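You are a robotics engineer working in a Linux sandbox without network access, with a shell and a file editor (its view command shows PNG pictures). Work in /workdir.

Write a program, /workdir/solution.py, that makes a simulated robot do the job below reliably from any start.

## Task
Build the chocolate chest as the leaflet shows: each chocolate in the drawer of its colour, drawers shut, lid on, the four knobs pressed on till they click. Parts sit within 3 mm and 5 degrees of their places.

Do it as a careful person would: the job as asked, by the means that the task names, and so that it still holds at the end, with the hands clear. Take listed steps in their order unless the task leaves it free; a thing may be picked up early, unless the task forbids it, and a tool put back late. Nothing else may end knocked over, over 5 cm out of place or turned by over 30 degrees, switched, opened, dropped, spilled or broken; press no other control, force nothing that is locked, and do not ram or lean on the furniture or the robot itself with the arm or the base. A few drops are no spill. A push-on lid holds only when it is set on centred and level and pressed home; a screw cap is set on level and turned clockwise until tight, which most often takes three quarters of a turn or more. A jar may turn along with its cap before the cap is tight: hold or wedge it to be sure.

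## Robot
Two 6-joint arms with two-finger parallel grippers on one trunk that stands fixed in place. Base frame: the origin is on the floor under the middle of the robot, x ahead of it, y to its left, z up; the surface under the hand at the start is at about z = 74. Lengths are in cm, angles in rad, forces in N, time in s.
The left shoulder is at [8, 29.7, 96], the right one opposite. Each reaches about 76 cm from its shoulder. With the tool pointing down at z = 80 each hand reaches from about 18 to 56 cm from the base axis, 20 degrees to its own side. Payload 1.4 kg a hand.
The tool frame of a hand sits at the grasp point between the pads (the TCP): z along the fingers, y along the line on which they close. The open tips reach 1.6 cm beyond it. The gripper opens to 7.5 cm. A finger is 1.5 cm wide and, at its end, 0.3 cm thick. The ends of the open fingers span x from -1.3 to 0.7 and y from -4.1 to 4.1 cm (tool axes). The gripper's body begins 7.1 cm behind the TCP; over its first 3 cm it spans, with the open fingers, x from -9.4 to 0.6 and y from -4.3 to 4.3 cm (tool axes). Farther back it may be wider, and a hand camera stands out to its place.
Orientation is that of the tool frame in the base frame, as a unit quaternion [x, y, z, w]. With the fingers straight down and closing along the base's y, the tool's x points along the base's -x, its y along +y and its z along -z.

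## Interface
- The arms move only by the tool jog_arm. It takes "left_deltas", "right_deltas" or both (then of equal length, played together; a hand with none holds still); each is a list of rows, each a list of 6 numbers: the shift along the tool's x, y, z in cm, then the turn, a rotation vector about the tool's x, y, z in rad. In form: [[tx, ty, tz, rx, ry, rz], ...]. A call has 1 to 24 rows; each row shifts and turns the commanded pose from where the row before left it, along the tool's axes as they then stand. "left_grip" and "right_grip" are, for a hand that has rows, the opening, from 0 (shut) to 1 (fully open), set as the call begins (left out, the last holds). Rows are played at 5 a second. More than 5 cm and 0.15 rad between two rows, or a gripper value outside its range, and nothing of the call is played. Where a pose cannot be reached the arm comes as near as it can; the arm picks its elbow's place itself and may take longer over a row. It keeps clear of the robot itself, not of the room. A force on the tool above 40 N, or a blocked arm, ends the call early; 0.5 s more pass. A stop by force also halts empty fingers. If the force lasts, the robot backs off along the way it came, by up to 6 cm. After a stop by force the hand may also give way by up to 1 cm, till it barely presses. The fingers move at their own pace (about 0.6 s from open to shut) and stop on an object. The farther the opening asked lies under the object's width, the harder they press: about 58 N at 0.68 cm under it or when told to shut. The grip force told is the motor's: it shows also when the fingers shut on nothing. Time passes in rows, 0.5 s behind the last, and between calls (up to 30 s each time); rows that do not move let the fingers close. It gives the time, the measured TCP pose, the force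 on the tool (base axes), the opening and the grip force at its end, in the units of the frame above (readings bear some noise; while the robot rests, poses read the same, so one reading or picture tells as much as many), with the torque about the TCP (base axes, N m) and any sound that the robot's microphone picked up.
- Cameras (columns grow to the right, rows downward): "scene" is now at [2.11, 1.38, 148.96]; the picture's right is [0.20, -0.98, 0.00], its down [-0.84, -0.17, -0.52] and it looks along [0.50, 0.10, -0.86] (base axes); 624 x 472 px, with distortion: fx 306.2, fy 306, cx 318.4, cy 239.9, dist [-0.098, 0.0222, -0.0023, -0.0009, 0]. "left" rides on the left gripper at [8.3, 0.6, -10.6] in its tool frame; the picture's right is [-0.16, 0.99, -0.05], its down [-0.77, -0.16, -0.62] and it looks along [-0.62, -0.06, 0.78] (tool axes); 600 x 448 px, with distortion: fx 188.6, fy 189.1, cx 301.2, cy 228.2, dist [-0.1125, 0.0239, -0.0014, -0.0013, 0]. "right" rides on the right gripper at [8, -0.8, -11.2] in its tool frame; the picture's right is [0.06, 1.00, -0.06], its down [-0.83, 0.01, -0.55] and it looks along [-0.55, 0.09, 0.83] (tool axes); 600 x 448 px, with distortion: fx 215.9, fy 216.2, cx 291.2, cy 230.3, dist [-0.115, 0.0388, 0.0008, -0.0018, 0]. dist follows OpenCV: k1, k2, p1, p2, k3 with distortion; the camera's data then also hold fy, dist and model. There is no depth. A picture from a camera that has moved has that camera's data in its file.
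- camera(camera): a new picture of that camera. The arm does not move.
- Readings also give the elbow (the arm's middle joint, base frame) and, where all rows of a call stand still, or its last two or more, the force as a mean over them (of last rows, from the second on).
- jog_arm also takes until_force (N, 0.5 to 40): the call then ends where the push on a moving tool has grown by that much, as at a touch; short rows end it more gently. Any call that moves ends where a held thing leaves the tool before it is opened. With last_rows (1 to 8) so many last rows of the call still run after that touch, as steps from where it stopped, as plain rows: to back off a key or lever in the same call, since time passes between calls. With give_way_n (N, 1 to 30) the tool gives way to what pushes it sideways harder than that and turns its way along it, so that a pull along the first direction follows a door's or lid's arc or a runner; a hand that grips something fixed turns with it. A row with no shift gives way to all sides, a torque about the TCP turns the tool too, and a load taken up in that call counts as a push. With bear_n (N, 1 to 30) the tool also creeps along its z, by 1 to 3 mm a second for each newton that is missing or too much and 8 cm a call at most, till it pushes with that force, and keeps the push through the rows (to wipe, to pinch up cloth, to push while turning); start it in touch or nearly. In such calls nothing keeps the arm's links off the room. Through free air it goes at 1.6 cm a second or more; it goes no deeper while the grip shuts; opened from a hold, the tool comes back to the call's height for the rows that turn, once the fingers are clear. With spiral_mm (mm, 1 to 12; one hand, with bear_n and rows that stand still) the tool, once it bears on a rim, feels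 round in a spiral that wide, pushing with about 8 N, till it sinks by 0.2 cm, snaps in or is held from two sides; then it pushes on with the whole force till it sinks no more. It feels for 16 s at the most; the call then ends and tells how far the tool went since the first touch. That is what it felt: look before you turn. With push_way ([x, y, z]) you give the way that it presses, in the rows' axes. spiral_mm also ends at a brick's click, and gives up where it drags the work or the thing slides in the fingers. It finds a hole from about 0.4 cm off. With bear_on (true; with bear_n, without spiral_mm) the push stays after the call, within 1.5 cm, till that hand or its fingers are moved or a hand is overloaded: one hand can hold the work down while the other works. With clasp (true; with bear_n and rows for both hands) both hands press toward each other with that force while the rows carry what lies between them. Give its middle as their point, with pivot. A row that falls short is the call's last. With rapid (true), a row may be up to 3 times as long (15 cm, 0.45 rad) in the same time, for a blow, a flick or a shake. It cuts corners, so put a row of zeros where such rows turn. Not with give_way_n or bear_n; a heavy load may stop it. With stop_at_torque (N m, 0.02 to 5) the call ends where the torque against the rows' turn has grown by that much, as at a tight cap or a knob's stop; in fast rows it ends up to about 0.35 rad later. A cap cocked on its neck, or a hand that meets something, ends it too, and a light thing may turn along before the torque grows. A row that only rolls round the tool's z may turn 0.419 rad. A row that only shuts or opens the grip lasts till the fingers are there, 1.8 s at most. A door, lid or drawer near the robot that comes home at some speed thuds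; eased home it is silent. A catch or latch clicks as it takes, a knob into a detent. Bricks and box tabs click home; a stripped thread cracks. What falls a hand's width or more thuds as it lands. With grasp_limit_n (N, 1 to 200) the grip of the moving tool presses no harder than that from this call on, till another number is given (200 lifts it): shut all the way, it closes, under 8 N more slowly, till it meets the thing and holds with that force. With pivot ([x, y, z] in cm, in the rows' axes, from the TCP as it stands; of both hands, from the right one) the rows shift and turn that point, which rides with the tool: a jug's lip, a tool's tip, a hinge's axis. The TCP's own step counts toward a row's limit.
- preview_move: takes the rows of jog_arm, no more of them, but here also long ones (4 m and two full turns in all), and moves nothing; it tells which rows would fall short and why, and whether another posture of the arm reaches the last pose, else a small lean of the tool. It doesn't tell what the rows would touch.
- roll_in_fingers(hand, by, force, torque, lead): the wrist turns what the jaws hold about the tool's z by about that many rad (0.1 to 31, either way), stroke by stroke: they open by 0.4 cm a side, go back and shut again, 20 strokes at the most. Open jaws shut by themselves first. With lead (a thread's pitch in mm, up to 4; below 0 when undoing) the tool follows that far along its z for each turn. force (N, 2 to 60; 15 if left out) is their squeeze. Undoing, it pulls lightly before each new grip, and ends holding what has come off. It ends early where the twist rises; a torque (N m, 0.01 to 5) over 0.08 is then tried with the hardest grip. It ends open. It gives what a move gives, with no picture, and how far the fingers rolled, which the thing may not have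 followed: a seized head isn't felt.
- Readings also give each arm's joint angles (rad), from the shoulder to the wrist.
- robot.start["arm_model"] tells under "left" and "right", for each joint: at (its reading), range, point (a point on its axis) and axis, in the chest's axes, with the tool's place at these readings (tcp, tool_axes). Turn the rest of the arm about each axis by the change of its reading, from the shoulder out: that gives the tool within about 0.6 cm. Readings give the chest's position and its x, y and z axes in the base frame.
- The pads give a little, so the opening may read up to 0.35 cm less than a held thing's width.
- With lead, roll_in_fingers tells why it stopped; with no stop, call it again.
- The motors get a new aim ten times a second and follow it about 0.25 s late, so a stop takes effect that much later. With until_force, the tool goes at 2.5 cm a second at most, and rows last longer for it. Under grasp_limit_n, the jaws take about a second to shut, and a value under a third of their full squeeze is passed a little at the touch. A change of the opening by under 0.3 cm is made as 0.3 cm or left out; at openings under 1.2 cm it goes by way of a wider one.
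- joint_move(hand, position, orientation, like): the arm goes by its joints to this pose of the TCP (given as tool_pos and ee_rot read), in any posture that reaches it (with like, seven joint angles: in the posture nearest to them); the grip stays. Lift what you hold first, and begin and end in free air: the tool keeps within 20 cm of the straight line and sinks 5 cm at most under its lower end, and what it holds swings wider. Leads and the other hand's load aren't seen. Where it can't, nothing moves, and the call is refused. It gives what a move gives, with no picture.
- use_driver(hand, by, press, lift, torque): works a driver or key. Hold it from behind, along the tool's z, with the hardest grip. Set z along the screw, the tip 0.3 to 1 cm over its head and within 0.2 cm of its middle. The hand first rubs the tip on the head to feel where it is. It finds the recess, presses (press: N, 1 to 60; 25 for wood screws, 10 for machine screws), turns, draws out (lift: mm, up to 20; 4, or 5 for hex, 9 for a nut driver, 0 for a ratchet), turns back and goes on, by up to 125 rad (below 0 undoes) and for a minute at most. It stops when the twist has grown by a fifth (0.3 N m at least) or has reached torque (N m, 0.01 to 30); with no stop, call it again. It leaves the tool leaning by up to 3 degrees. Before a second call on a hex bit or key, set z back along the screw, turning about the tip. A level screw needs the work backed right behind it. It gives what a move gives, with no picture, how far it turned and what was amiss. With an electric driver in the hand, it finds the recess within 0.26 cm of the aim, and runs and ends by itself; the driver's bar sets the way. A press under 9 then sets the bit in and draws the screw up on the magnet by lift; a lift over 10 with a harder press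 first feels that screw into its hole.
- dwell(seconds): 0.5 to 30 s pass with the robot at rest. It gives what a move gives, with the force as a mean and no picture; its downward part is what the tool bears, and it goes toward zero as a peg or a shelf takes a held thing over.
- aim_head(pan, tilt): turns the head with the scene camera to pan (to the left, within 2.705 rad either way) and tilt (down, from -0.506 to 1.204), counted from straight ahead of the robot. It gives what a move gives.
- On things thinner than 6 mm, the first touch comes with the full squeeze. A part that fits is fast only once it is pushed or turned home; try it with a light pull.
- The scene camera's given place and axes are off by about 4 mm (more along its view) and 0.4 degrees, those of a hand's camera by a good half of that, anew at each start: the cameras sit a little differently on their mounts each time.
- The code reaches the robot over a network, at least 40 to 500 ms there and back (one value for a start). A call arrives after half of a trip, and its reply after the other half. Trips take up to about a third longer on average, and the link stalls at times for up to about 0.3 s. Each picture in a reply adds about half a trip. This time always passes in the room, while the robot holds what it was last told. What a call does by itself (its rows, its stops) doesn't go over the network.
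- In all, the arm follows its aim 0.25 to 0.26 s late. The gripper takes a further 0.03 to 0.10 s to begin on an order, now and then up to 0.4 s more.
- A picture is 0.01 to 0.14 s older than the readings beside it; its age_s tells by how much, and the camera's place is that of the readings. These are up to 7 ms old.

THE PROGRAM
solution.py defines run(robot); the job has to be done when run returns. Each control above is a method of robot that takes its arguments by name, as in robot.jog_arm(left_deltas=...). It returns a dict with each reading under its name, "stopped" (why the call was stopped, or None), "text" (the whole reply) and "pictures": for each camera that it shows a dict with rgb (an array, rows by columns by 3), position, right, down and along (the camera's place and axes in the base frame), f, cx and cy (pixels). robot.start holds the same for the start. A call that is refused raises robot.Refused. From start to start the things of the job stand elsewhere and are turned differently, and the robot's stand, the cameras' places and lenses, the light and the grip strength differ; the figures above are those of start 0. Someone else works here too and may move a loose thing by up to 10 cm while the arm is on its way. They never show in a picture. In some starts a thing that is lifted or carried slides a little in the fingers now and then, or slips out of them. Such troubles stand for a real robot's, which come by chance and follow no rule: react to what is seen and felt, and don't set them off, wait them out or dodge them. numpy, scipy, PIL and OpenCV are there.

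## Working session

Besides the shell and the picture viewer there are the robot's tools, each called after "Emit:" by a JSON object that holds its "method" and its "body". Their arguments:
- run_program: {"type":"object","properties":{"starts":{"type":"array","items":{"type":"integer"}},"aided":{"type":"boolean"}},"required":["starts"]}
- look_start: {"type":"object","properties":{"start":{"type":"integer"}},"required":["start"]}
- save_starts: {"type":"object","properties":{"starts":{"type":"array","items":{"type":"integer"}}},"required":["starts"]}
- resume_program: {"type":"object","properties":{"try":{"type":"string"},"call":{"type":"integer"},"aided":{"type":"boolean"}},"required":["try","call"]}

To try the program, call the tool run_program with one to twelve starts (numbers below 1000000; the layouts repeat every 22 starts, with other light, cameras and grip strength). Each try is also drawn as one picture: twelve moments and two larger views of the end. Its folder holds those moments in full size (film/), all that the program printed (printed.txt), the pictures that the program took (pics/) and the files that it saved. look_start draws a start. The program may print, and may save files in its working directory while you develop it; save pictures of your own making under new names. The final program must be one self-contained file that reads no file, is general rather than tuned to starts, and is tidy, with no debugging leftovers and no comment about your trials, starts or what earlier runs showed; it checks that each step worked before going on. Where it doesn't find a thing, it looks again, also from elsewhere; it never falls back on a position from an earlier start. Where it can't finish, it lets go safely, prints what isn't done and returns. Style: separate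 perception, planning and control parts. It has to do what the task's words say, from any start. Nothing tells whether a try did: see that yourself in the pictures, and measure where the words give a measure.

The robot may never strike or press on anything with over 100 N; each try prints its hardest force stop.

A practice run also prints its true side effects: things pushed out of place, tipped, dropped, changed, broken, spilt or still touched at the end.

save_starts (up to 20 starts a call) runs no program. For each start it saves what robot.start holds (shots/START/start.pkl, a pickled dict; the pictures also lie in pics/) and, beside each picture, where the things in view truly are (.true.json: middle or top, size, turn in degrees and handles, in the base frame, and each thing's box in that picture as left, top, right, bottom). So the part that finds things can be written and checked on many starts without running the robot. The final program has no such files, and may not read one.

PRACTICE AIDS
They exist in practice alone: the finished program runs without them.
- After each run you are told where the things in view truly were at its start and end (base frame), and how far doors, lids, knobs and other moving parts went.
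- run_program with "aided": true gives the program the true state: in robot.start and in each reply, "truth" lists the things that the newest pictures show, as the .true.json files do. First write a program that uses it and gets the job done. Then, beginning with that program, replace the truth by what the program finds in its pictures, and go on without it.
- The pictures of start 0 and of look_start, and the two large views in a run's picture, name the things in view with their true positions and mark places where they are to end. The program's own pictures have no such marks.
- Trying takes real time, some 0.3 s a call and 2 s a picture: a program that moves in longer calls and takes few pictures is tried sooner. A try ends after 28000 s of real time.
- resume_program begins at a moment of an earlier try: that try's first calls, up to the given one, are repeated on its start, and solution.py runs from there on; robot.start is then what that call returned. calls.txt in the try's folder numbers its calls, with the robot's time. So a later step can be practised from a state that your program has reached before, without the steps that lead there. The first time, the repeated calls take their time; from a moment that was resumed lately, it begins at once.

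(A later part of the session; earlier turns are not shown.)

```bash
cd /workdir && cat src/j_control.py src/l_fitting.py
```

```text
# =============================================================================
# Control: soft joints with friction, steered by their readings and by sight
# =============================================================================

FRICTION = np.array([4, 1, 6, 6, 6, 5]) / 1000
SHOULDER_FRICTION_BY_LOAD = 0.0014
STOP_SCATTER = np.array([1.0, 1.5, 2.0, 2.0, 2.2, 2.0]) / 1000
RUN_UP = np.array([0, 12, -13, 14, 12, 12]) / 1000
STIFFNESS = np.array([80, 80, 80, 10, 10, 10]) * 100
JOINT_SETS = np.array(list(itertools.product((0.0, 1.0), repeat=6)))


class Trouble(Exception):
    """A step did not work out; it may be tried again."""


class Link:
    """The robot's controls, with an ear for clicks and for word that an arm touches something."""

    def __init__(self, robot):
        self.robot, self.clicks, self.leaning = robot, 0, False

    def call(self, control, **arguments):
        try:
            reply = getattr(self.robot, control)(**arguments)
        except self.robot.Refused as refusal:
            raise Trouble(f"{control} is refused: {refusal}") from refusal
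        self.clicks += any(line.startswith("heard") and ("snap" in line or "click" in line)
                           for line in reply["text"].splitlines())
        self.leaning = "leant on" in reply["text"]
        return reply


def gauge(tool, points, axes, tolerance):
    """The matrix that turns a shift and turn of the tool into errors of points that it carries.

    The errors are taken along `axes`, in units of `tolerance` (for all, by axis or by point).
    """
    return np.vstack([np.c_[axes.T, -axes.T @ skew(point - tool[:3, 3])] / allowed[:, None]
                      for point, allowed in zip(points, np.broadcast_to(tolerance, points.shape))]
                     + [np.eye(6)[3:] / 0.06])


def tool_gauge(tool, tolerance):
    return gauge(tool, apply(tool, [(0, -2, 1), (0, 2, 1), (-1, 0, -1)]), np.eye(3), tolerance)


def play(aims, **options):
    """Play motor aims, given for one arm or both, as rows; False if the robot stopped early."""
    link, belief = next((arm.link, arm.belief) for arm in aims)
    reply = link.call("jog_arm", **{arm.hand + "_deltas": arm.rows(aims[arm]) for arm in aims}, **options)
    belief.read(reply)
    for arm in aims:
        arm.aim = arm.q if reply["stopped"] else aims[arm][-1]
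        pressed = abs(arm.aim - arm.q) > 0.003
        belief.arms[arm.hand].play[pressed] = np.sign(arm.aim - arm.q)[pressed]
    if reply["stopped"]:
        for arm in aims:
            arm.restate()
        for part in (arm.holding() for arm in aims):
            if part and "left the tool" in reply["stopped"]:
                belief.lose(part)
                raise Trouble(f"the {part.name} has slipped out")
    return not reply["stopped"]


def clasp(rest, forces):
    """Let arms push with given forces, without leaving their `rest` postures."""
    goals = {arm: q + jacobian(arm.hand, q)[:3].T @ forces[arm] / STIFFNESS for arm, q in rest.items()}
    count = max(len(arm.steps(arm.aim, goal, 0.8)) for arm, goal in goals.items())
    return play({arm: [*np.linspace(arm.aim, goal, min(count, 22) + 1)[1:], goal]
                 for arm, goal in goals.items()})


class Arm:
    """One arm. It keeps the commanded pose, and learns how far each joint stops short of it."""

    def __init__(self, link, belief, hand):
        self.link, self.belief, self.hand = link, belief, hand
        self.aim, self.grasp = self.q, None
        self.bias, self.friction, self.way = np.zeros(6), FRICTION.copy(), np.zeros(6)
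        self.restate()

    @property
    def q(self):
        return self.belief.arms[self.hand].q

    @property
    def gap(self):
        return self.belief.arms[self.hand].gap

    @property
    def tool(self):
        return self.belief.pose(self.hand)

    def holding(self):
        return next((part for part in self.belief.parts if part.parent == self.hand), None)

    def restate(self):
        """Set the commanded pose outright, so that program and robot agree on it."""
        T = forward(self.hand, np.clip(self.aim, JOINT_LOW + 0.01, JOINT_HIGH - 0.01))
        with suppress(Trouble):
            self.belief.read(self.link.call(
                "joint_move", hand=self.hand, position=T[:3, 3].tolist(),
                orientation=Rotation.from_matrix(T[:3, :3]).as_quat().tolist()))

    def relax(self):
        """Drop what is left of the last command, and with it any push."""
        if self.send(self.steps(self.aim, self.q, 3.0)):
            self.restate()

    def rows(self, aims):
        poses = [forward(self.hand, q) for q in [self.aim, *aims]]
        return [untwist(inv(a) @ b).tolist() for a, b in zip(poses, poses[1:])]

    def send(self, aims, opening=None, **options):
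        if opening is not None:
            options[self.hand + "_grip"] = float(np.clip(opening / FULLY_OPEN, 0, 1))
        return all(play({self: aims[first:first + 24]}, **options) for first in range(0, len(aims), 24))

    def steps(self, start, goal, step):
        """Even steps of the joints, each within `step` cm and the turn that a row allows."""
        for count in itertools.count(int(abs(goal - start).max() / 0.14) + 1):
            aims = np.linspace(start, goal, count + 1)
            poses = [forward(self.hand, q) for q in aims]
            if (np.array([separation(a, b) for a, b in zip(poses, poses[1:])]) < (step, 0.13)).all():
                return list(aims[1:])

    def sweep(self, postures, opening=None, step=3.2):
        """Pass through postures; if the robot stops on the way, go on more slowly."""
        for posture_ in postures:
            for slower in (1, 2, 3):
                aims = self.steps(self.aim, posture_, step / slower)
                last = posture_ is postures[-1]
                if last:
                    aims[-1:] = [posture_ + ([self.aim, *aims][-2] - posture_) * k for k in (0.3, 0, 0)]
                if self.send(aims, opening):
                    break
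            else:
                return False
        return self.arrived()

    def arrived(self):
        """The robot holds back from its own body without a word; the readings tell."""
        there = abs(self.aim - self.q).max() < 0.06 and not self.link.leaning
        if not there:
            self.relax()
        return there

    def travel(self, q, opening=None):
        if abs(q - self.q).max() > 0.3:
            self.restate()
        held = [part for part in self.belief.located() if part.root().parent == self.hand]
        back = inv(self.tool)
        room = Room(self.belief, self.hand, dict.fromkeys(held))
        load = [(part.shape, back @ self.belief.pose(part)) for part in held]
        return self.sweep(room.route(self.q, q, max(self.gap, opening or 0), load), opening)

    def shut(self, squeeze, opening):
        return self.send([self.aim], opening, grasp_limit_n=squeeze)

    def open(self, opening):
        return self.send([self.aim], min(opening, FULLY_OPEN))

    def motors(self, T):
        """Motor angles that truly bring the tool to T, with all known errors taken out."""
        q = self.belief.motors_for(self.hand, T, -0.02)
        if q is None:
            return None
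        return q + self.belief[self.hand, "offset"] - self.belief.joint_error(self.hand, q)

    def lead(self, way):
        """How far the aim of each joint must be ahead of it to move it that way."""
        load = abs(gravity_torques(self.hand, self.q)) * np.eye(6)[1]
        return self.bias + way * (self.friction + SHOULDER_FRICTION_BY_LOAD * load)

    def follow(self, moves, **options):
        """Turn the joints by each row of `moves` in turn, leading them by friction and play."""
        belief, taken_up = self.belief, self.belief.arms[self.hand].play
        way, furthest, aims = np.zeros(6), np.zeros(6), []
        for move in moves:
            turning = abs(move - furthest) > np.where(way == 0, 1e-5, 0.002)
            way = np.where(turning, np.sign(move - furthest), way)
            furthest = np.where((move - furthest) * way > 0, move, furthest)
            slack = -belief[self.hand, "play"] * (way - taken_up) * abs(way)
            aims += self.steps(aims[-1] if aims else self.aim, self.q + move + slack + self.lead(way), 4.5)
        self.way = way
        return self.send(aims + aims[-1:], **options)

    def glide(self, poses, step=0.6, care=None, **options):
        """Move the tool along straight lines.

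        `care` is a gauge of the errors that matter. Joints whose move would add more scatter
        than it removes error stay where they are.
        """
        path = [U for a, b in zip([self.tool, *poses], poses) for U in straight(a, b, step, 0.1)]
        targets = [self.motors(T) for T in [self.tool, *path]]
        if any(q is None for q in targets):
            return False
        moves = np.array(targets[1:]) - targets[0]
        active, wanted = self.choose_joints(moves, care)
        moves += np.outer(np.linspace(0, 1, len(moves) + 1)[1:], wanted - moves[-1])
        return self.follow(moves * active, **options)

    def withdraw(self, way=None):
        for distance in (3, 2):
            if self.glide([backed_off(self.tool, distance, way)], step=1.0):
                break

    def lift(self, up):
        """Raise the hand; if its load sticks, pull harder by aiming higher."""
        start = self.tool
        for height in (2.5, 3.5, 4.5, 6.0):
            goals = [shifted(start, up * height * share) for share in (1, 0.7, 0.4, 0)]
            self.glide([next((T for T in goals if self.motors(T) is not None), start)])
            if (self.tool[:3, 3] - start[:3, 3]) @ up > 1.0:
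                break

    def nudge(self, T, care):
        """A small move. Most joints would stick and then jump, so they take a run-up."""
        start, goal = self.motors(self.tool), self.motors(T)
        if start is None or goal is None:
            return False
        active, wanted = self.choose_joints(np.array([goal - start]), care)
        return self.follow([wanted - RUN_UP * active * k for k in (1, 1, 0.5, 0)])

    def choose_joints(self, moves, care):
        J = (tool_gauge(self.tool, 0.1) if care is None else care) @ jacobian(
            self.hand, self.q + moves[-1] + self.belief[self.hand, "offset"])
        needed, choices = abs(moves).max(axis=0) > 0.02, []
        for active in JOINT_SETS[(JOINT_SETS >= needed).all(axis=1)]:
            wanted = moves[-1] * active
            wanted += np.linalg.solve((J * active).T @ (J * active) + np.eye(6) * 300,
                                      (J * active).T @ J @ (moves[-1] - wanted))
            miss = np.sum((J @ (wanted - moves[-1])) ** 2) + np.sum((J * active * STOP_SCATTER) ** 2)
            choices.append((miss + 1e3 * (not active.any()), active, wanted))
        return min(choices, key=lambda choice: choice[0])[1:]

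    def learn_friction(self, start):
        """After a move through free air: see how far the joints have stopped short."""
        error = (self.aim - self.q - self.lead(self.way)).clip(-0.012, 0.012) * abs(self.way)
        error *= (abs(self.q - start) > 0.0012) | (error * self.way > 0) | (RUN_UP != 0)
        self.bias = (self.bias + 0.4 * error).clip(-0.015, 0.015)
        self.friction = (self.friction + 0.15 * error * self.way).clip(FRICTION - 0.004, 0.015)

    def miss(self, T, care):
        """The largest error by a gauge, between the tool and T."""
        tool = self.tool
        return abs(care @ np.r_[T[:3, 3] - tool[:3, 3], rot_log(T[:3, :3] @ tool[:3, :3].T)]).max()

    def trim(self, T, care, tries=4):
        """Correct by the readings till the tool is at T, as the gauge has it."""
        for _ in range(tries):
            start, near = self.q, separation(self.tool, T)[0] < 0.8
            if self.miss(T, care) < 1 or not (
                    (self.nudge(T, care) if near else self.glide([T], 1.0)) and self.arrived()):
                break
            self.learn_friction(start)
        return self.miss(T, care) < 1


# =============================================================================
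# Skills 3: fitting parts into the chest
# =============================================================================

PRESS_FORCES = (4, 7, 10, 14, 18, 23, 29)


class Fitter(Worker):
    def place_on(self, parent, local):
        return self.belief.pose(parent) @ self.belief.scaled(local)

    def watch(self, arm, part, *others):
        view = self.look(arm, part, *others, self.carcass)
        if part.parent == arm.hand:
            self.check_hold(arm, part, view)
        if view.denies(self.carcass) and not track_part(view, self.carcass, 2.0):
            raise Trouble("the chest is not where it was")
        return view

    def look_from_side(self, arm, plate):
        """A hand sees a plate that it holds only edge on, so the other hand looks at its face."""
        helper, T = self.arms[other(arm.hand)], self.belief.pose(plate)
        q = plan_view(self.belief, helper.hand, T[:3, 3] + Z, 29, along=T[:3, 0])
        if q is not None and helper.travel(q, FULLY_OPEN):
            self.belief.loosen(plate, freedom(plate) * 0.3)
            self.look(helper, plate, self.carcass)
        self.park([helper.hand])

    def steer(self, arm, part, parent, local, points, step):
        """Move, look and correct till points of the held part are where `local` puts them."""
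        def goal():
            place = self.place_on(parent, local)
            tool = place @ inv(part.local)
            return tool, gauge(tool, apply(place, points * self.belief.scale),
                               self.belief.pose(parent)[:3, :3], step.tolerance)

        chest = self.belief.pose(self.carcass)
        for _ in range(4 if step.free else 2):
            tool, care = goal()
            if step.free:
                arm.trim(tool, care * 1.2)
            else:
                arm.glide([tool], step=0.35, care=care)
            self.watch(arm, part, parent)
            if arm.miss(*goal()) < 1:
                return True
            if separation(chest, self.belief.pose(self.carcass))[0] > 0.35:
                return False
        return step.free and arm.miss(*goal()) < 2.5

    def guide(self, arm, step, aim, turn):
        """Lead a held part through the stages of its way; False where it catches."""
        part, parent = step.part, step.parent
        self.watch(arm, part, parent)
        if part is self.divider:
            self.look_from_side(arm, part)
        if part.kind == "knob":
            self.back_chest(parent)
        self.link.clicks, points = 0, apply(inv(turn), step.way.points)
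        through = all(self.steer(arm, part, parent, aim @ stage_.offset @ turn, points, stage_)
                      for stage_ in step.way.stages[1:])
        if part.kind != "knob":
            return through
        part.fast = (through or self.link.clicks > 0) and self.press_home(arm, part, parent)
        return part.fast

    def insert(self, step):
        """Fetch a part and put it into its seat; where it catches, draw back and aim anew."""
        belief, part, parent, seat, way = self.belief, *step
        seating = plan_seating(belief, part, self.place_on(parent, seat), way)
        arm = self.fetch(part, lambda hand, grasp: seating(hand, grasp)[0])
        turn = seating(arm.hand, arm.grasp)[1]

        def tool_at(stage_):
            return self.place_on(parent, seat @ stage_.offset @ turn) @ inv(part.local)

        self.go(arm, tool_at(way.stages[0]))
        rest = belief.scaled(seat) @ pose(R=rot_z(yaw_of(turn)))
        part.haunt, is_in = (parent, rest), False
        for step_aside in (0, 1, -1, 2, -2):
            try:
                is_in = self.guide(arm, step, seat @ pose(way.doubt * step_aside), turn)
            finally:
                if not is_in and arm.holding():
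                    arm.glide([tool_at(stage_) for stage_ in way.stages[1::-1]])
            if is_in:
                short = (inv(self.place_on(parent, seat)) @ belief.pose(part))[1, 3]
                self.let_go(arm, part, parent, shifted(rest, Y * short * (part.kind == "drawer")),
                            way.spare, way.retreat)
                return self.check_seat(arm, part)
        raise Trouble(f"the {part.name} does not go in")

    def check_seat(self, arm, part):
        """Look at a part that has been let go; from above, if it does not show from here."""
        view = self.watch(arm, part, part.parent)
        if not view.confirms(part):
            view = self.inspect(part, hand=arm.hand, along=Z)
        if view.denies(part) and view.fits[part].fill < 0.8:
            self.belief.lose(part)
            raise Trouble(f"the {part.name} has not stayed in its seat")

    def back_chest(self, drawer):
        """Set the right hand's fingertips against the back wall, behind a drawer's peg."""
        belief, arm, chest = self.belief, self.arms["right"], self.carcass
        tool, opening = plan_backing(belief, chest, drawer)
        if tool is None:
            raise Trouble("the right hand does not get behind the chest")
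        if (np.array(separation(arm.tool, belief.pose(chest) @ tool)) > (1.5, 0.1)).any():
            self.go(arm, belief.pose(chest) @ shifted(tool, 1.2 * Y), opening)
        self.look(arm, chest)
        arm.glide([belief.pose(chest) @ shifted(tool, -0.05 * Y)], step=0.4)
        self.look(arm, chest)

    def press_home(self, arm, knob, drawer):
        """Press a knob against the backing hand, ever harder till it clicks.

        If no click is heard, a light pull tells: a knob that is fast takes the drawer along.
        """
        backer, push = self.arms["right"], self.belief.pose(self.carcass)[:3, 1]
        rest = {arm: arm.q, backer: backer.q}
        for force in PRESS_FORCES:
            if self.link.clicks or not clasp(rest, {arm: push * force, backer: -push * force}):
                break
        clasp(rest, dict.fromkeys(rest, np.zeros(3)))
        if self.link.clicks:
            return True
        arm.glide([shifted(arm.tool, -0.9 * push)], step=0.3)
        self.watch(arm, knob, drawer)
        return separation(self.belief.pose(knob), self.place_on(drawer, PEG))[0] < 0.15

    def push_home(self, step):
        """Push a part that lies in the chest to the back, with both fingertips."""
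        belief, arm, part, push = self.belief, self.use("left"), step.part, step.way.push
        seat = belief.scaled(step.seat)
        tips = seat @ pose(push.point * belief.scale, tool_axes(QUARTER, rad(44)))

        def tool(ahead, up=0.0):
            return belief.pose(self.carcass) @ shifted(tips, (0, ahead, up)) @ pose((0.6, 0, -FINGER_TIP))

        for beyond in (0.15, 0.3, 0.45):
            start = min(part.local[1, 3] - seat[1, 3], 0) - 1.2
            start -= 1.9 * any(kin.kind == "knob" for kin in belief.family(part))
            self.go(arm, tool(start), push.opening)
            arm.trim(tool(start), tool_gauge(tool(start), (0.1 + 0.1 * push.opening, ) * 2 + (0.3,)))
            arm.glide([tool(beyond)], step=0.35, care=tool_gauge(tool(beyond), 0.2))
            belief.put(part, self.carcass, seat, freedom(part) * 0.2)
            arm.glide([tool(start), tool(start - 0.5, 3.0)], step=1.5)
            self.go(arm, belief.pose(self.carcass) @ seat @ push.lookout, FULLY_OPEN)
            self.check_seat(arm, part)
            if self.sits(step):
                return
        belief.attach(part, None)
        raise Trouble(f"the {part.name} does not go home")

    def sits(self, step):
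        """Whether a part was in its seat when last seen. It cannot be too deep or too far back."""
        part = step.part
        off = inv(self.belief.scaled(step.seat)) @ part.local
        distance = norm(np.clip(off[:3, 3], (-1, -1, 0), (1, part.is_round, 1)))
        return (part.located and part.parent is step.parent and (part.fast or part.kind != "knob")
                and distance < (0.18 if step.way.push else 0.28) and tilt_of(off) < rad(4)
                and norm(off[:3, 3]) < 0.6)
```

```bash
cd /workdir && cat src/k_skills.py src/m_job.py
```

```text
# =============================================================================
# Skills 1: looking and searching
# =============================================================================

OVERVIEW = dict(pan=0.25, tilt=0.95)
SEARCH_GRID = ((55, 10), (55, 35), (35, 42), (28, 15), (35, -18), (55, -18))


class Observer:
    def __init__(self, robot):
        self.link, self.belief = Link(robot), Belief(robot.start)
        self.lenses = {hand: Lens(robot.start["pictures"][hand]) for hand in HANDS}
        self.arms = {hand: Arm(self.link, self.belief, hand) for hand in HANDS}
        add = self.belief.add_part
        self.carcass, self.lid, self.shelf = add("carcass"), add("lid"), add("shelf")
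        self.drawers = {flavour: add("drawer", flavour) for flavour in FLAVOURS}
        self.stand, self.divider = add("stand"), add("divider")
        self.chocolates = {flavour: add("chocolate", flavour) for flavour in FLAVOURS}
        self.knobs = [add("knob") for _ in BAYS]
        self.belief.put(self.divider, self.stand, pose(Z * STAND_FLOOR), np.zeros(6))
        self.table = None

    def park(self, hands=HANDS):
        for hand in hands:
            if abs(self.arms[hand].q - PARKED[hand]).max() > 0.1:
                self.arms[hand].travel(PARKED[hand])

    def use(self, hand):
        self.park([other(hand)])
        return self.arms[hand]

    def view(self, camera):
        shot = self.link.call("camera", camera=camera)["pictures"][camera]
        if camera not in self.lenses:
            self.lenses[camera] = Lens(shot)
        return View(self.belief, camera, self.lenses[camera], shot)

    def look(self, arm, *focus):
        view = self.view(arm.hand)
        track(view, focus)
        return view

    def look_at(self, point, distance, *focus, hand=None, **wishes):
        """Look at a point with the given or else the nearer hand; with the other if need be."""
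        first = hand or min(HANDS, key=lambda name: norm(point - ARM_BASE[name]))
        for name in (first, other(first)):
            arm = self.use(name)
            q = plan_view(self.belief, name, point, distance, room_needed=1.5, **wishes)
            if q is not None and not arm.holding() and arm.travel(q, FULLY_OPEN):
                break
        return self.look(arm, *focus)

    def inspect(self, part, **wishes):
        middle = apply(self.belief.pose(part), part.shape.middle)
        return self.look_at(middle, 19 + part.shape.radius, part, part.root(), **wishes)

    def survey(self):
        """Look over the whole table from the head: what has moved, and what is missing?"""
        belief = self.belief
        self.park()
        belief.loosen("scene", HEAD_DOUBT * 0.3)
        view = self.view("scene")
        if self.table is None:
            self.table = table_outline(view)
            belief.walls.append(side_wall(self.table))
        loose = [part for part in belief.located() if part.parent is None]
        track(view, loose)
        for part in loose:
            if view.denies(part) and view.fits[part].shown > 0.8 and view.fits[part].fill < 0.55:
                part.located = False
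        for part in belief.parts:
            if not part.located and not part.tumbled:
                find(view, part, self.table)
        return view

    def calibrate(self, arm):
        """Look at the large parts from unlike postures, which shows the arm's own errors."""
        belief, seen = self.belief, []
        ahead = np.array([42, ARM_BASE[arm.hand][1] / 2])
        targets = sorted((part for part in belief.located() if part.shape.radius > 4),
                         key=lambda part: norm(belief.pose(part)[:2, 3] - ahead) - 4 * part.shape.radius)
        for distance, room_needed in ((30, 7), (26, 5), (22, 3.5), (20, 3), (20, 3)):
            for part in targets:
                middle = apply(belief.pose(part), Z * part.shape.high[2] * 0.8)
                q = plan_view(belief, arm.hand, middle, distance, seen, room_needed)
                if q is not None:
                    seen.append(q)
                    arm.travel(q, FULLY_OPEN)
                    view = self.view(arm.hand)
                    track_fingers(view)
                    track(view)
                    break

    def is_in_haunt(self, part):
        """Look whether a lost part is in the seat that it came from or was going to."""
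        haunt, part.haunt = part.haunt, None
        if haunt is None or not haunt[0].root().located:
            return False
        self.belief.put(part, *haunt, ANY_WAY * 0.1)
        view = self.inspect(part)
        if not view.confirms(part) and not track_part(view, part, 2.0 if part.kind == "drawer" else 0.7):
            self.belief.lose(part)
        return part.located

    def locate(self, part):
        """Look for a part till it is found: from the head, then closely from two sides."""
        belief, part = self.belief, part.root()
        last = belief.pose(part)[:2, 3]
        if part.located or self.is_in_haunt(part):
            return
        view = self.survey()
        if part.located:
            return
        patches = sightings(view, part, joined(belief.pieces(part)), view.bodies().values(), self.table)
        spots = sorted((on_level(view, pixel, 1.0)[:2] for pixel in patches), key=lambda s: norm(s - last))
        for spot in [*spots[:3], *[last] * part.tumbled, *SEARCH_GRID]:
            part.tumbled = True
            view = self.look_at(np.append(spot, belief.table + 1), 23 + part.shape.radius, along=Z)
            if make_out(view, part, self.table):
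                view = self.inspect(part, hand=view.name, unlike=[self.arms[view.name].q])
                if make_out(view, part, self.table) or not view.denies(part):
                    return
                part.located = False
        raise Trouble(f"the {part.name} is not to be seen")


# =============================================================================
# Skills 2: picking up, setting down and changing the grasp
# =============================================================================

SQUEEZE = {"chocolate": 1.5, "sides": 6.0, "faces": 6.0, "ends": 1.0, "edges": 2.0}
FULL_SQUEEZE = 200
FINGER_END = np.array([-0.1, PAD_MIDDLE, FINGER_TIP - 0.25])
HANDOVER = pose((40, 2, 20), rot_z(rad(42)))


class Worker(Observer):
    def __init__(self, robot):
        super().__init__(robot)
        self.home, self.failed_grasps = None, []

    def go(self, arm, tool, opening=None):
        q = posture(self.belief, arm.hand, tool, 0.0)
        if q is None or not arm.travel(q, opening):
            raise Trouble(f"the {arm.hand} hand does not get to its place")

    def make_sure_of(self, arm, part):
        """Look at a part that is about to be grasped."""
        sought = self.stand if part.parent is self.stand else part
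        view = self.look(arm, sought, sought.root())
        if sought.parent is None and (view.confirms(sought) or view.denies(sought)):
            make_out(view, sought, self.table)
        if view.denies(sought) and sought.parent not in HANDS:
            if sought.parent is not None:
                self.belief.lose(sought)
            sought.located = False
            raise Trouble(f"the {part.name} is not where it was")

    def approach(self, arm, part, grasp):
        """Bring the open jaws round a part; False if it lies otherwise than planned for."""
        belief, planned = self.belief, self.belief.pose(part)

        def target():
            return belief.pose(part) @ tool_in_part(grasp, belief.scale)

        for distance in (7, 2.5):
            q = posture(belief, arm.hand, backed_off(target(), distance), 0.01)
            if q is not None:
                arm.travel(q, opening_for(grasp, belief.scale))
                self.make_sure_of(arm, part)
                if (np.array(separation(planned, belief.pose(part))) > (1.5, 0.25)).any():
                    return False
        if separation(arm.tool, target())[0] > 5 or not any(
                arm.trim(target(), tool_gauge(target(), tolerance)) for tolerance in (0.15, 0.35)):
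            self.failed_grasps.append((arm.hand, grasp))
            arm.withdraw()
            raise Trouble(f"the hand does not get to the {part.name}")
        if grasp.style == "edges":
            arm.glide([shifted(target(), -0.4 * Z)], step=0.2)
        return True

    def pick(self, arm, part, grasp):
        """Shut the jaws that stand round a part, and lift it."""
        belief, giver = self.belief, self.arms.get(part.parent)
        width, seated = grasp.width * belief.scale, isinstance(part.parent, Part)
        up = belief.pose(part)[:3, :3] @ grasp.lean[:, 2] if seated else Z
        arm.shut(SQUEEZE.get(part.kind, SQUEEZE.get(grasp.style, FULL_SQUEEZE)),
                 width - 0.1 if grasp.style == "edges" else 0)
        if abs(arm.gap + 0.08 - width) > (1.2 if part is self.lid else 0.4):
            self.failed_grasps.append((arm.hand, grasp))
            arm.open(opening_for(grasp, belief.scale))
            arm.withdraw()
            raise Trouble(f"the fingers have missed the {part.name}")
        part.haunt = (part.parent, part.local) if seated else None
        self.take_hold(arm, part, grasp)
        if giver:
            giver.open(FULLY_OPEN)
            giver.withdraw(-giver.tool[:3, 2])
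        arm.lift(up)
        self.check_hold(arm, part, self.look(arm, part))
        part.tumbled = False

    def take_hold(self, arm, part, grasp):
        """The pads centre the part and lay its faces flat against them."""
        belief = self.belief
        belief.attach(part, arm.hand)
        belief.loosen(part, (0.06, 0.3, 0.06, 0.08, 0.02, 0.08))
        R = part.local[:3, :3]
        lever, closing = R @ grasp.point * belief.scale, R @ grasp.axes[:, 1]
        J = np.array([[*Y, *np.cross(lever, Y)], [0, 0, 0, *X], [0, 0, 0, *Z]])
        error = np.r_[PAD_MIDDLE - part.local[1, 3] - lever[1], np.cross(closing, Y)[::2]]
        flat = 0.025 if grasp.style in ("round", "ends", "edges") else 0.005
        information = np.diag(np.array([0.04, flat, flat]) ** -2)
        belief.update(belief.columns(part, J), information, information @ error)
        arm.grasp = settled(grasp)

    def check_hold(self, arm, part, view):
        """A thin wall hardly shows in the opening, so there the picture has the say."""
        width = arm.grasp.width * self.belief.scale
        felt = arm.gap > min(0.45 * width, 1.0)
        if not felt and not (width < 0.25 and not view.denies(part)):
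            self.belief.lose(part)
            raise Trouble(f"the {part.name} is not in the hand")
        if view.denies(part) and view.fits[part].fill < 0.85 and not track_part(view, part, 1.5):
            raise Trouble(f"the {part.name} has shifted in the hand")
        tips = apply(inv(part.local), FINGER_END) / self.belief.scale
        if norm(tips - np.clip(tips, part.shape.low, part.shape.high)) > 0.35:
            raise Trouble(f"the {part.name} is sliding out of the hand")

    def let_go(self, arm, part, parent, local, spare=None, way=None):
        self.belief.put(part, parent, local, (ON_TABLE if parent is None else ANY_WAY) * 0.12)
        arm.open(max(arm.gap, 0) + (spare or arm.grasp.spare))
        arm.withdraw(way)

    def set_down(self, arm, part, T):
        belief = self.belief
        for height in (2.0, 1.2, 0.6):
            q = posture(belief, arm.hand, shifted(T, Z * height) @ inv(part.local), 0.01)
            if q is not None and arm.travel(q):
                break
        else:
            raise Trouble(f"the {part.name} does not get to its place")
        view = self.look(arm, part)
        if view.denies(part):
            track_part(view, part, 1.5)
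        above = shifted(T, Z * 0.4) @ inv(part.local)
        arm.trim(above, gauge(above, apply(T, part.shape.boxes[0]), np.eye(3), (0.3, 0.3, 0.12)))
        arm.glide([shifted(above, -Z * 0.5)], step=0.3)
        rest = come_to_rest(belief, part, belief.pose(part))
        self.let_go(arm, part, None, shifted(rest, -Z * belief.table))
        part.tumbled = not lies_upright(belief, part)
        if self.look(arm, part).denies(part):
            belief.lose(part)
            self.locate(part)

    def stations(self, part):
        zone = work_zone(self.home, self.belief.scale)
        return stations_for(self.belief, part, self.table, zone[:0] if part is self.carcass else zone)

    def put_aside(self, arm):
        """Set a held part down: right below if there is room, else in a free place."""
        belief, part = self.belief, arm.holding()
        room, tool = Room(belief, arm.hand, {part: None}, False), inv(part.local)
        self.use(arm.hand)
        for T in [come_to_rest(belief, part, belief.pose(part))] + [T for T, _ in self.stations(part)]:
            q = posture(belief, arm.hand, shifted(T, Z * 0.6) @ tool, 0.03)
            if q is not None and room.clearance(q, arm.gap + 2, [(part.shape, part.local)]) > 0.4:
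                return self.set_down(arm, part, T)
        raise Trouble(f"there is no place for the {part.name}")

    def hold_out(self, plate):
        """A plate that lies flat is taken by its ends and held upright for the other hand."""
        belief = self.belief
        arm = self.fetch(plate, lambda hand, grasp: 0 if (hand, grasp.style) == ("right", "edges") else None)
        self.check_hold(arm, plate, self.look(arm, plate))
        middle = pose(plate.shape.middle * belief.scale)
        alike = [plate.local @ middle @ pose(R=R) @ inv(middle)
                 for R in (UPRIGHT, rot_x(math.pi), rot_y(math.pi), rot_z(math.pi))]
        plate.local = max(alike, key=lambda local: local[2, 0] - local[0, 2])
        self.go(arm, shifted(HANDOVER, Z * belief.table) @ inv(plate.local))
        self.check_hold(arm, plate, self.look(arm, plate))

    def fetch(self, part, end_cost):
        """Get a part into a hand with a grasp that `end_cost` accepts; gives the arm."""
        belief = self.belief
        for _ in range(9):
            self.locate(part)
            holder = self.arms.get(part.parent)
            if holder and end_cost(holder.hand, holder.grasp) is not None:
                return self.use(holder.hand)
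            if part.kind == "drawer" and part.facing < FACING_SURE and lies_upright(belief, part):
                self.inspect(part, along=belief.pose(part)[:3, 1])
            stands = part is not self.divider or not lies_upright(belief, part)
            hands = [hand for hand in HANDS if not self.arms[hand].holding()]
            leg = plan_transfer(belief, part, hands, end_cost, self.stations(part) if stands else [],
                                self.failed_grasps)
            if leg is None:
                raise Trouble(f"there is no way to grasp the {part.name}")
            hand, grasp, station = leg
            arm = self.arms[hand] if holder else self.use(hand)
            if self.approach(arm, part, grasp):
                self.pick(arm, part, grasp)
                if station is not None:
                    self.set_down(self.use(hand), part, station)
        raise Trouble(f"the {part.name} does not come to hand")

    def move(self, part, places):
        """Move a part over the table to the first of some places (pose, cost) that it can go to."""
        @lru_cache(maxsize=None)
        def room(hand, index):
            return Room(self.belief, hand, {part: places[index][0]}, False)

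        def best_place(hand, grasp):
            for index, (T, toll) in enumerate(places):
                cost = grasp_cost(room(hand, index), grasp, T, 0.05 if part.parent == hand else 0.12)
                if cost is not None:
                    return cost + toll, T
            return None, None

        arm = self.fetch(part, lambda hand, grasp: best_place(hand, grasp)[0])
        self.set_down(arm, part, best_place(arm.hand, arm.grasp)[1])


# =============================================================================
# The job
# =============================================================================

Step = namedtuple("Step", "part parent seat way")
TRIES = 10
OTHER_GAZES = (dict(pan=0.15, tilt=0.65), dict(pan=0.6, tilt=0.8), dict(pan=-0.25, tilt=0.8))


class Builder(Fitter):
    def __init__(self, robot):
        super().__init__(robot)
        self.steps, self.divider_kept = [], False

    def prepare(self):
        """Read the leaflet, find the parts and learn the errors of both arms."""
        for hand in HANDS:
            self.arms[hand].sweep([PARKED[hand]])
        self.steps = self.leaflet_steps(self.read_order())
        self.survey()
        for hand in HANDS:
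            self.calibrate(self.use(hand))

    def read_order(self):
        votes = Counter()
        for gaze in (OVERVIEW, *OTHER_GAZES):
            self.link.call("aim_head", **gaze)
            votes.update(read_leaflet(self.view("scene")))
            (order, best), (_, second) = votes.most_common(2)
            if best > 1.15 * second:
                self.link.call("aim_head", **OVERVIEW)
                return order
        raise Trouble("the leaflet cannot be read")

    def leaflet_steps(self, order):
        """What the leaflet shows, in its order; `order` gives each bay's colour."""
        def frame_step(part):
            return Step(part, self.carcass, SEATS[part.kind], WAYS_IN[part.kind])

        def row_steps(bays, way):
            return ([Step(self.drawers[order[bay]], self.carcass, BAYS[bay], way) for bay in bays]
                    + [Step(self.chocolates[order[bay]], self.drawers[order[bay]], CUP,
                            WAYS_IN["chocolate"]) for bay in bays])

        return [frame_step(self.divider), *row_steps((1, 0), WAYS_IN["lower drawer"]),
                frame_step(self.shelf), *row_steps((3, 2), WAYS_IN["upper drawer"]),
                frame_step(self.lid),
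                *(Step(knob, self.drawers[order[bay]], PEG, WAYS_IN["knob"])
                  for knob, bay in zip(self.knobs, (1, 0, 3, 2)))]

    def make_room(self, wanted):
        """Have the chest stand at its building place, with nothing but `wanted` near its front."""
        belief, chest = self.belief, self.carcass
        self.locate(chest)
        if self.home is None:
            self.home = plan_home(belief, chest, self.table)
        self.home[2, 3] = belief.table
        astray = (np.array(separation(belief.pose(chest), self.home)) > (2.5, 0.2)).any()
        astray &= self.lid.parent is not chest
        place, margin = (self.home, 2.0) if astray else (belief.pose(chest), 1.0)
        for part in in_the_way(belief, chest, place, margin):
            if part is not self.stand and (astray or part is not wanted):
                self.move(part, self.stations(part))
        if astray:
            self.move(chest, [(self.home, 0)])

    def fit(self, step):
        part = step.part
        self.locate(part)
        self.make_room(part)
        if part is self.divider and part.parent is None and tilt_of(self.belief.pose(part)) > 1.2:
            self.hold_out(part)
        if not (self.sits(step) or step.way.push and part.parent is step.parent):
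            self.insert(step)
        if step.way.push:
            self.push_home(step)
        if not self.sits(step):
            raise Trouble(f"the {part.name} does not sit right")

    def check_front(self):
        """Look at the finished chest, and put right what has moved."""
        arm, chest = self.use("left"), self.carcass
        self.go(arm, self.belief.pose(chest) @ pose((0, -8.5, 10.5), tool_axes(QUARTER, rad(35))), FULLY_OPEN)
        self.watch(arm, self.lid, *self.drawers.values())
        for step in self.steps:
            if step.part.kind in ("drawer", "lid") and not self.sits(step):
                self.fit(step)

    def recover(self):
        """Empty the hands and see anew where everything is.

        The divider cannot stand by itself, so it gets a second chance in the hand.
        """
        for arm in self.arms.values():
            if arm.holding() is self.divider:
                self.divider_kept = not self.divider_kept
                if self.divider_kept:
                    continue
            if arm.holding():
                self.put_aside(arm)
        self.survey()
        for part in self.belief.parts:
            if part.tumbled:
                self.locate(part)

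    def persist(self, action, *arguments):
        """Try again after a setback, or after a picture that the fitting could make nothing of."""
        for attempt in range(TRIES):
            try:
                if attempt and self.steps:
                    self.recover()
                return action(*arguments)
            except (Trouble, ValueError, ArithmeticError, cv2.error) as trouble:
                print(f"Setback: {trouble}.")
        raise Trouble("too many setbacks in one step")

    def build(self):
        self.persist(self.prepare)
        for step in self.steps:
            self.persist(self.fit, step)
        self.persist(self.check_front)

    def clear_hands(self):
        for arm in self.arms.values():
            with suppress(Trouble):
                if arm.holding():
                    self.put_aside(arm)
        with suppress(Trouble):
            self.park()


def run(robot):
    builder = Builder(robot)
    try:
        builder.build()
        print("The chest is built.")
    except Trouble as trouble:
        missing = [step.part.name for step in builder.steps if not builder.sits(step)]
        print(f"Stopped: {trouble}. Not done: {', '.join(missing) or 'the checks'}.")
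    finally:
        builder.clear_hands()
```

```bash
cd /workdir && cat /tmp/t.py; cat dev/lib2.py; cat tools/sum.py tools/sub.py tools/lg.sh; python3 tools/sum.py 040; ls runs | tail -20; df -h /workdir | tail -1
```

```text
exec(open('/workdir/dev/lib2.py').read())
np.set_printoptions(precision=2,suppress=True)
def show(run,c,name,located=False):
    v=old_view(run,c);n=name
    if name=='knob':n=min((k for k in v.P if k.startswith('knob')),key=lambda k:not v.was[v.P[k]][2])
    p=v.P.get(n) or v.belief.add_part(*name.split()[::-1]);p.located=located;p.tumbled=True;t=time.time()
    G=guesses(v,p,TABLE,[UPRIGHT,*TIPPED[p.kind]]);seen={}
    for g in sorted(G,key=lambda g:-g.score):seen.setdefault((*g.pose[2,:3].round(1),round(g.pose[2,3]-v.belief.table,1)),g)
    print(run,c,name,'%.1fs'%(time.time()-t),' | '.join('%s %.2f %.2f'%(np.array(k),g.score,g.merit) for k,g in seen.items()))
    ok=make_out(v,p,TABLE);print('   ',ok,p.local[:3,3],p.local[2,:3],v.fits[p].merit if ok else 0)
if __name__=='__main__':
  for a in [('040_start12',349,'green chocolate'),('040_start12',352,'green chocolate'),('040_start8',209,'red drawer')]+[('040_start11',c,'blue drawer') for c in (274,277,280,300,306,310)]+[('040_start10',c,'divider') for c in (173,176)]+[('040_start4',c,'knob') for c in (825,828,833,678,681)]:show(*a)
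import os
os.environ['OPENBLAS_NUM_THREADS']='1'
import pickle,glob,json,time,sys
for f in sorted(glob.glob('/workdir/src/*.py')): exec(compile(open(f).read(),f,'exec'))
exec(compile(open('/workdir/dev/aid.py').read(),'/workdir/dev/aid.py','exec'))
def from_truth(s):
    st=pickle.load(open('/workdir/shots/%d/start.pkl'%s,'rb'));B=Belief(st);seen=[];P={}
    tr=[]
    for f in sorted(glob.glob('/workdir/shots/%d/pics/*.true.json'%s)):
        t=json.load(open(f));tr+=t.get('things',t) if isinstance(t,dict) else t
    B['scale'][0]=truth_scale(tr);L=parse_truth(tr);B['table'][0]=np.median([T[2,3] for k,T,t in L])
    for k,T,t in L:
        if (k,t['centre']) in seen:continue
        seen.append((k,t['centre']));p=B.add_part(*k.split()[::-1]);P[k if k!='knob' else 'knob%d'%sum(a=='knob' for a,_ in seen)]=p
        T=T.copy();T[2,3]=STAND_FLOOR*(k=='divider');B.put(p,None,T,np.zeros(6))
        if k=='divider':P['stand']=B.add_part('stand');B.put(P['stand'],None,shifted(T,-Z*STAND_FLOOR),np.zeros(6))
    for h in HANDS:B.arms[h].q=PARKED[h]
    return B,P
TABLE=np.array([[16,-42],[95,-42],[95,75],[16,75]],'f4')
def load_ck(run,name):
    run=sorted(glob.glob('/workdir/runs/%s*'%run))[0]
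    t=[l for l in open(run+'/log.txt') if l.strip().endswith('CHECKPOINT '+name)][-1];t=float(t.split()[1][:-2])
    class U(pickle.Unpickler):
        def persistent_load(s,n):return globals()[n]
    for f in sorted(glob.glob('/workdir/ck/*.pkl'),key=lambda f:(round(abs(float(os.path.basename(f).split('_')[0])-t)-.01),abs(os.path.getmtime(f)-os.path.getmtime(run+'/log.txt')))):
        job,n,_=U(open(f,'rb')).load()
        if n==name:
            for p in job.belief.parts:p.shape=shape_of(p.kind,p.flavour)
            return job
def picture(run,c):
    d=pickle.load(open(run+'/ov/%03d.pkl'%c,'rb'));cam,gain,told,mat,gap,items=d[:6]
    js={f:json.load(open(f)) for f in glob.glob(run+'/pics/*%s.json'%cam) if c<=int(os.path.basename(f).split('_')[0])<c*1.3+20}
    f=min([f for f in js if norm(np.array(js[f]['position'])-told[:3,3])<0.05],key=lambda f:abs(int(cv2.imread(f[:-4]+'png').sum(dtype='i8'))-d[6]))
    shot=dict(js[f]);shot['rgb']=cv2.imread(f[:-4]+'png')[...,::-1];shot.setdefault('f',shot.get('fx'))
    L=Lens(shot);L.gain=gain;return L,L.develop(shot['rgb']),mat,items
_ST=None
class Old(View):
    def bodies(s):return {**View.bodies(s),**s.extra}
@lru_cache(maxsize=3)
def _index(run):return [(f,np.array(json.load(open(f))['position'])) for f in glob.glob(run+'/pics/*.json') if 'true' not in f]
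_LENS={}
def old_view(run,c):
    global _ST
    run='/workdir/runs/'+run;d=pickle.load(open(run+'/ov/%03d.pkl'%c,'rb'));cam,gain,told,mat,gap,items,sm,C,truth=d
    f=min([f for f,p in _index(run) if cam in os.path.basename(f) and norm(p-told[:3,3])<0.05],key=lambda f:abs(int(cv2.imread(f[:-4]+'png').sum(dtype='i8'))-sm))
    shot=json.load(open(f));shot['rgb']=cv2.imread(f[:-4]+'png')[...,::-1];shot.setdefault('f',shot.get('fx'))
    if (run,cam) not in _LENS:_LENS[run,cam]=Lens(shot)
    L=_LENS[run,cam];L.gain=gain
    _ST=_ST or pickle.load(open('/workdir/shots/0/start.pkl','rb'));B=Belief(_ST)
    for h in HANDS:B.arms[h].q=PARKED[h]
    B['table'][0]=(C@mat)[2,3]-MAT;B.loosen('table',[0.02],0);B.loosen('scale',[0.002],0);B.loosen('scene',[.08]*3+[.003]*3,0)
    v=Old(B,'scene',L,shot);v.told=C;v.extra={};v.P={};v.cam=cam;v.truth=parse_truth(truth or []);v.was={}
    for k,T,s,good,fitted,foc in items:
        if isinstance(k,str):v.extra['own']=(gripper_shape(round(max(gap,0)*50)/50),T,1);continue
        B['scale'][0]=s;p=B.add_part(*k);B.put(p,None,shifted(C@T,-Z*B.table),ON_TABLE*.05);n=p.name
        while n in v.P:n+='+'
        v.P[n]=p;v.was[p]=(good,fitted,foc)
    return v
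# sum.py RUN : one block per start
import glob,sys,re
import numpy as np
for d in sorted(glob.glob('/workdir/runs/%s_*'%sys.argv[1]),key=lambda d:int(d.split('start')[1])):
    try:L=open(d+'/log.txt').read().split('\n')
    except:continue
    ev=[];T={}
    for l in L:
        m=re.match(r'\[(\d+) (\d+)s\] (\S+) ?(.*)',l)
        if not m:continue
        n,t,k,r=m.groups()
        if k in('PRINT','STOP','REFUSED','EXC') or k=='TEXT' and 'snap' not in r:ev.append('%s:%s'%(n,r.replace('Setback: ','').replace('the ','')[:70]))
        if k=='LEAFLET':ev.append(re.sub(r"[\[\]()',]",'',r))
        if k=='TRUE':T.setdefault(n,[]).append((np.linalg.norm([float(x) for x in re.search(r'\[(.*)\]',r)[1].split()]),r))
    last=T[list(T)[-1]] if T else []
    print(d.split('start')[1],'|',' ; '.join(ev),'| n=%d worst'%len(last),re.sub(' +',' ',max(last)[1]) if last else '')
def sub(f,a,b,n=1):
    import glob
    f=glob.glob('/workdir/src/%s*'%f)[0] if '/' not in f else f
    s=open(f).read();assert a in s,(f,a[:80]);open(f,'w').write(s.replace(a,b) if n==0 else s.replace(a,b,n))
def between(f,a,b,new):
    import glob
    f=glob.glob('/workdir/src/%s*'%f)[0] if '/' not in f else f
    s=open(f).read();i=s.index(a);j=s.index(b,i+1) if b else len(s);open(f,'w').write(s[:i]+new+s[j:])
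#!/bin/bash
# lg.sh RUN from to [g]
if [ -d /workdir/runs/$1 ]; then f=/workdir/runs/$1/log.txt; else f=$(ls -d /workdir/runs/$1* | head -1)/log.txt; fi
awk -v a=$2 -v b=$3 '{n=substr($1,2)+0} n>=a&&n<=b' $f | if [ "$4" = g ]; then cat; elif [ "$4" = s ]; then grep -v ' glide \| look '; else grep -v ' glide '; fi | sed -E 's/ [0-9]+s\]/]/; s/-0\.( |\])/0\1/g; s/([0-9])\.( |\])/\1\2/g; s/  */ /g; s/\[ /[/g; s/ \]/]/g; s/chocolate/choc/g' | cut -c1-200
1 | rgbp 0.51 grbp 0.32 ; 148:chest is not where it was. ; 978:knob does not go in. ; 1297:DONE | n=12 worst knob [ 1.5 0.5 -0.8] 90
4 | rpgb 0.66 prgb 0.36 ; 670:stopped in row 15 (left hand): held thing left tool; commanded pose is ; 671:knob has slipped out. ; 810:stopped in row 5 (left hand): held thing left tool; commanded pose is  ; 811:knob has slipped out. ; 833:there is no way to grasp knob. ; 836:there is no way to grasp knob. ; 837:there is no way to grasp knob. ; 838:there is no way to grasp knob. ; 838:too many setbacks in one step | n=1 worst knob [ 0.2 -0. -0. ] 90
8 | grbp 0.76 rgbp 0.37 ; 195:left hand does not get to its place. ; 209:there is no way to grasp red drawer. ; 213:there is no way to grasp red drawer. ; 214:there is no way to grasp red drawer. ; 215:there is no way to grasp red drawer. ; 215:too many setbacks in one step | n=1 worst divider [0. 1.2 0.7] 0
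9 | gprb 0.48 pgrb 0.28 ; 182:chest is not where it was. ; 215:chest is not where it was. ; 245:chest is not where it was. ; 275:chest is not where it was. ; 305:chest is not where it was. ; 305:too many setbacks in one step | n=1 worst divider [0.1 1.2 1.1] 1
10 | bgpr 0.56 bgrp 0.29 ; 101:stopped in row 7 (left hand): held thing left tool; commanded pose is  ; 102:carcass has slipped out. ; 157:stopped in row 7 (left hand): held thing left tool; commanded pose is  ; 158:divider has slipped out. ; 176:there is no way to grasp divider. ; 180:there is no way to grasp divider. ; 181:there is no way to grasp divider. ; 181:too many setbacks in one step | n=0 worst 
11 | bgpr 0.37 bgrp 0.23 ; 266:stopped in row 11 (left hand): held thing left tool; commanded pose is ; 267:blue drawer has slipped out. ; 588:blue chocolate does not go in. ; 801:blue chocolate does not go in. ; 1006:blue chocolate does not go in. ; 1213:blue chocolate does not go in. ; 1432:blue chocolate does not go in. ; 1432:too many setbacks in one step | n=1 worst green chocolate [ 2.4 -1.6 0.9] 0
12 | gprb 0.84 gpbr 0.4 ; 352:there is no way to grasp green chocolate. ; 355:there is no way to grasp green chocolate. ; 356:there is no way to grasp green chocolate. ; 357:there is no way to grasp green chocolate. ; 358:there is no way to grasp green chocolate. ; 358:too many setbacks in one step | n=1 worst purple chocolate [ 1.2 1.3 -0.4] 0
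13 | bgpr 0.59 bgrp 0.33 ; 379:chest is not where it was. ; 383:stopped in row 6 (left hand): force on tool passed its limit at 40 N ( ; 393:shelf does not get to its place. ; 402:shelf does not get to its place. ; 411:shelf does not get to its place. ; 420:shelf does not get to its place. ; 420:too many setbacks in one step | n=1 worst blue chocolate [-0. -1.8 0.3] 0
038_start1
038_start10
038_start11
038_start3
038_start4
038_start5
038_start6
038_start8
038_start9
039_start3
039_start5
039_start6
040_start1
040_start10
040_start11
040_start12
040_start13
040_start4
040_start8
040_start9
/dev/vda        252G  4.3G   77G   6% /
```

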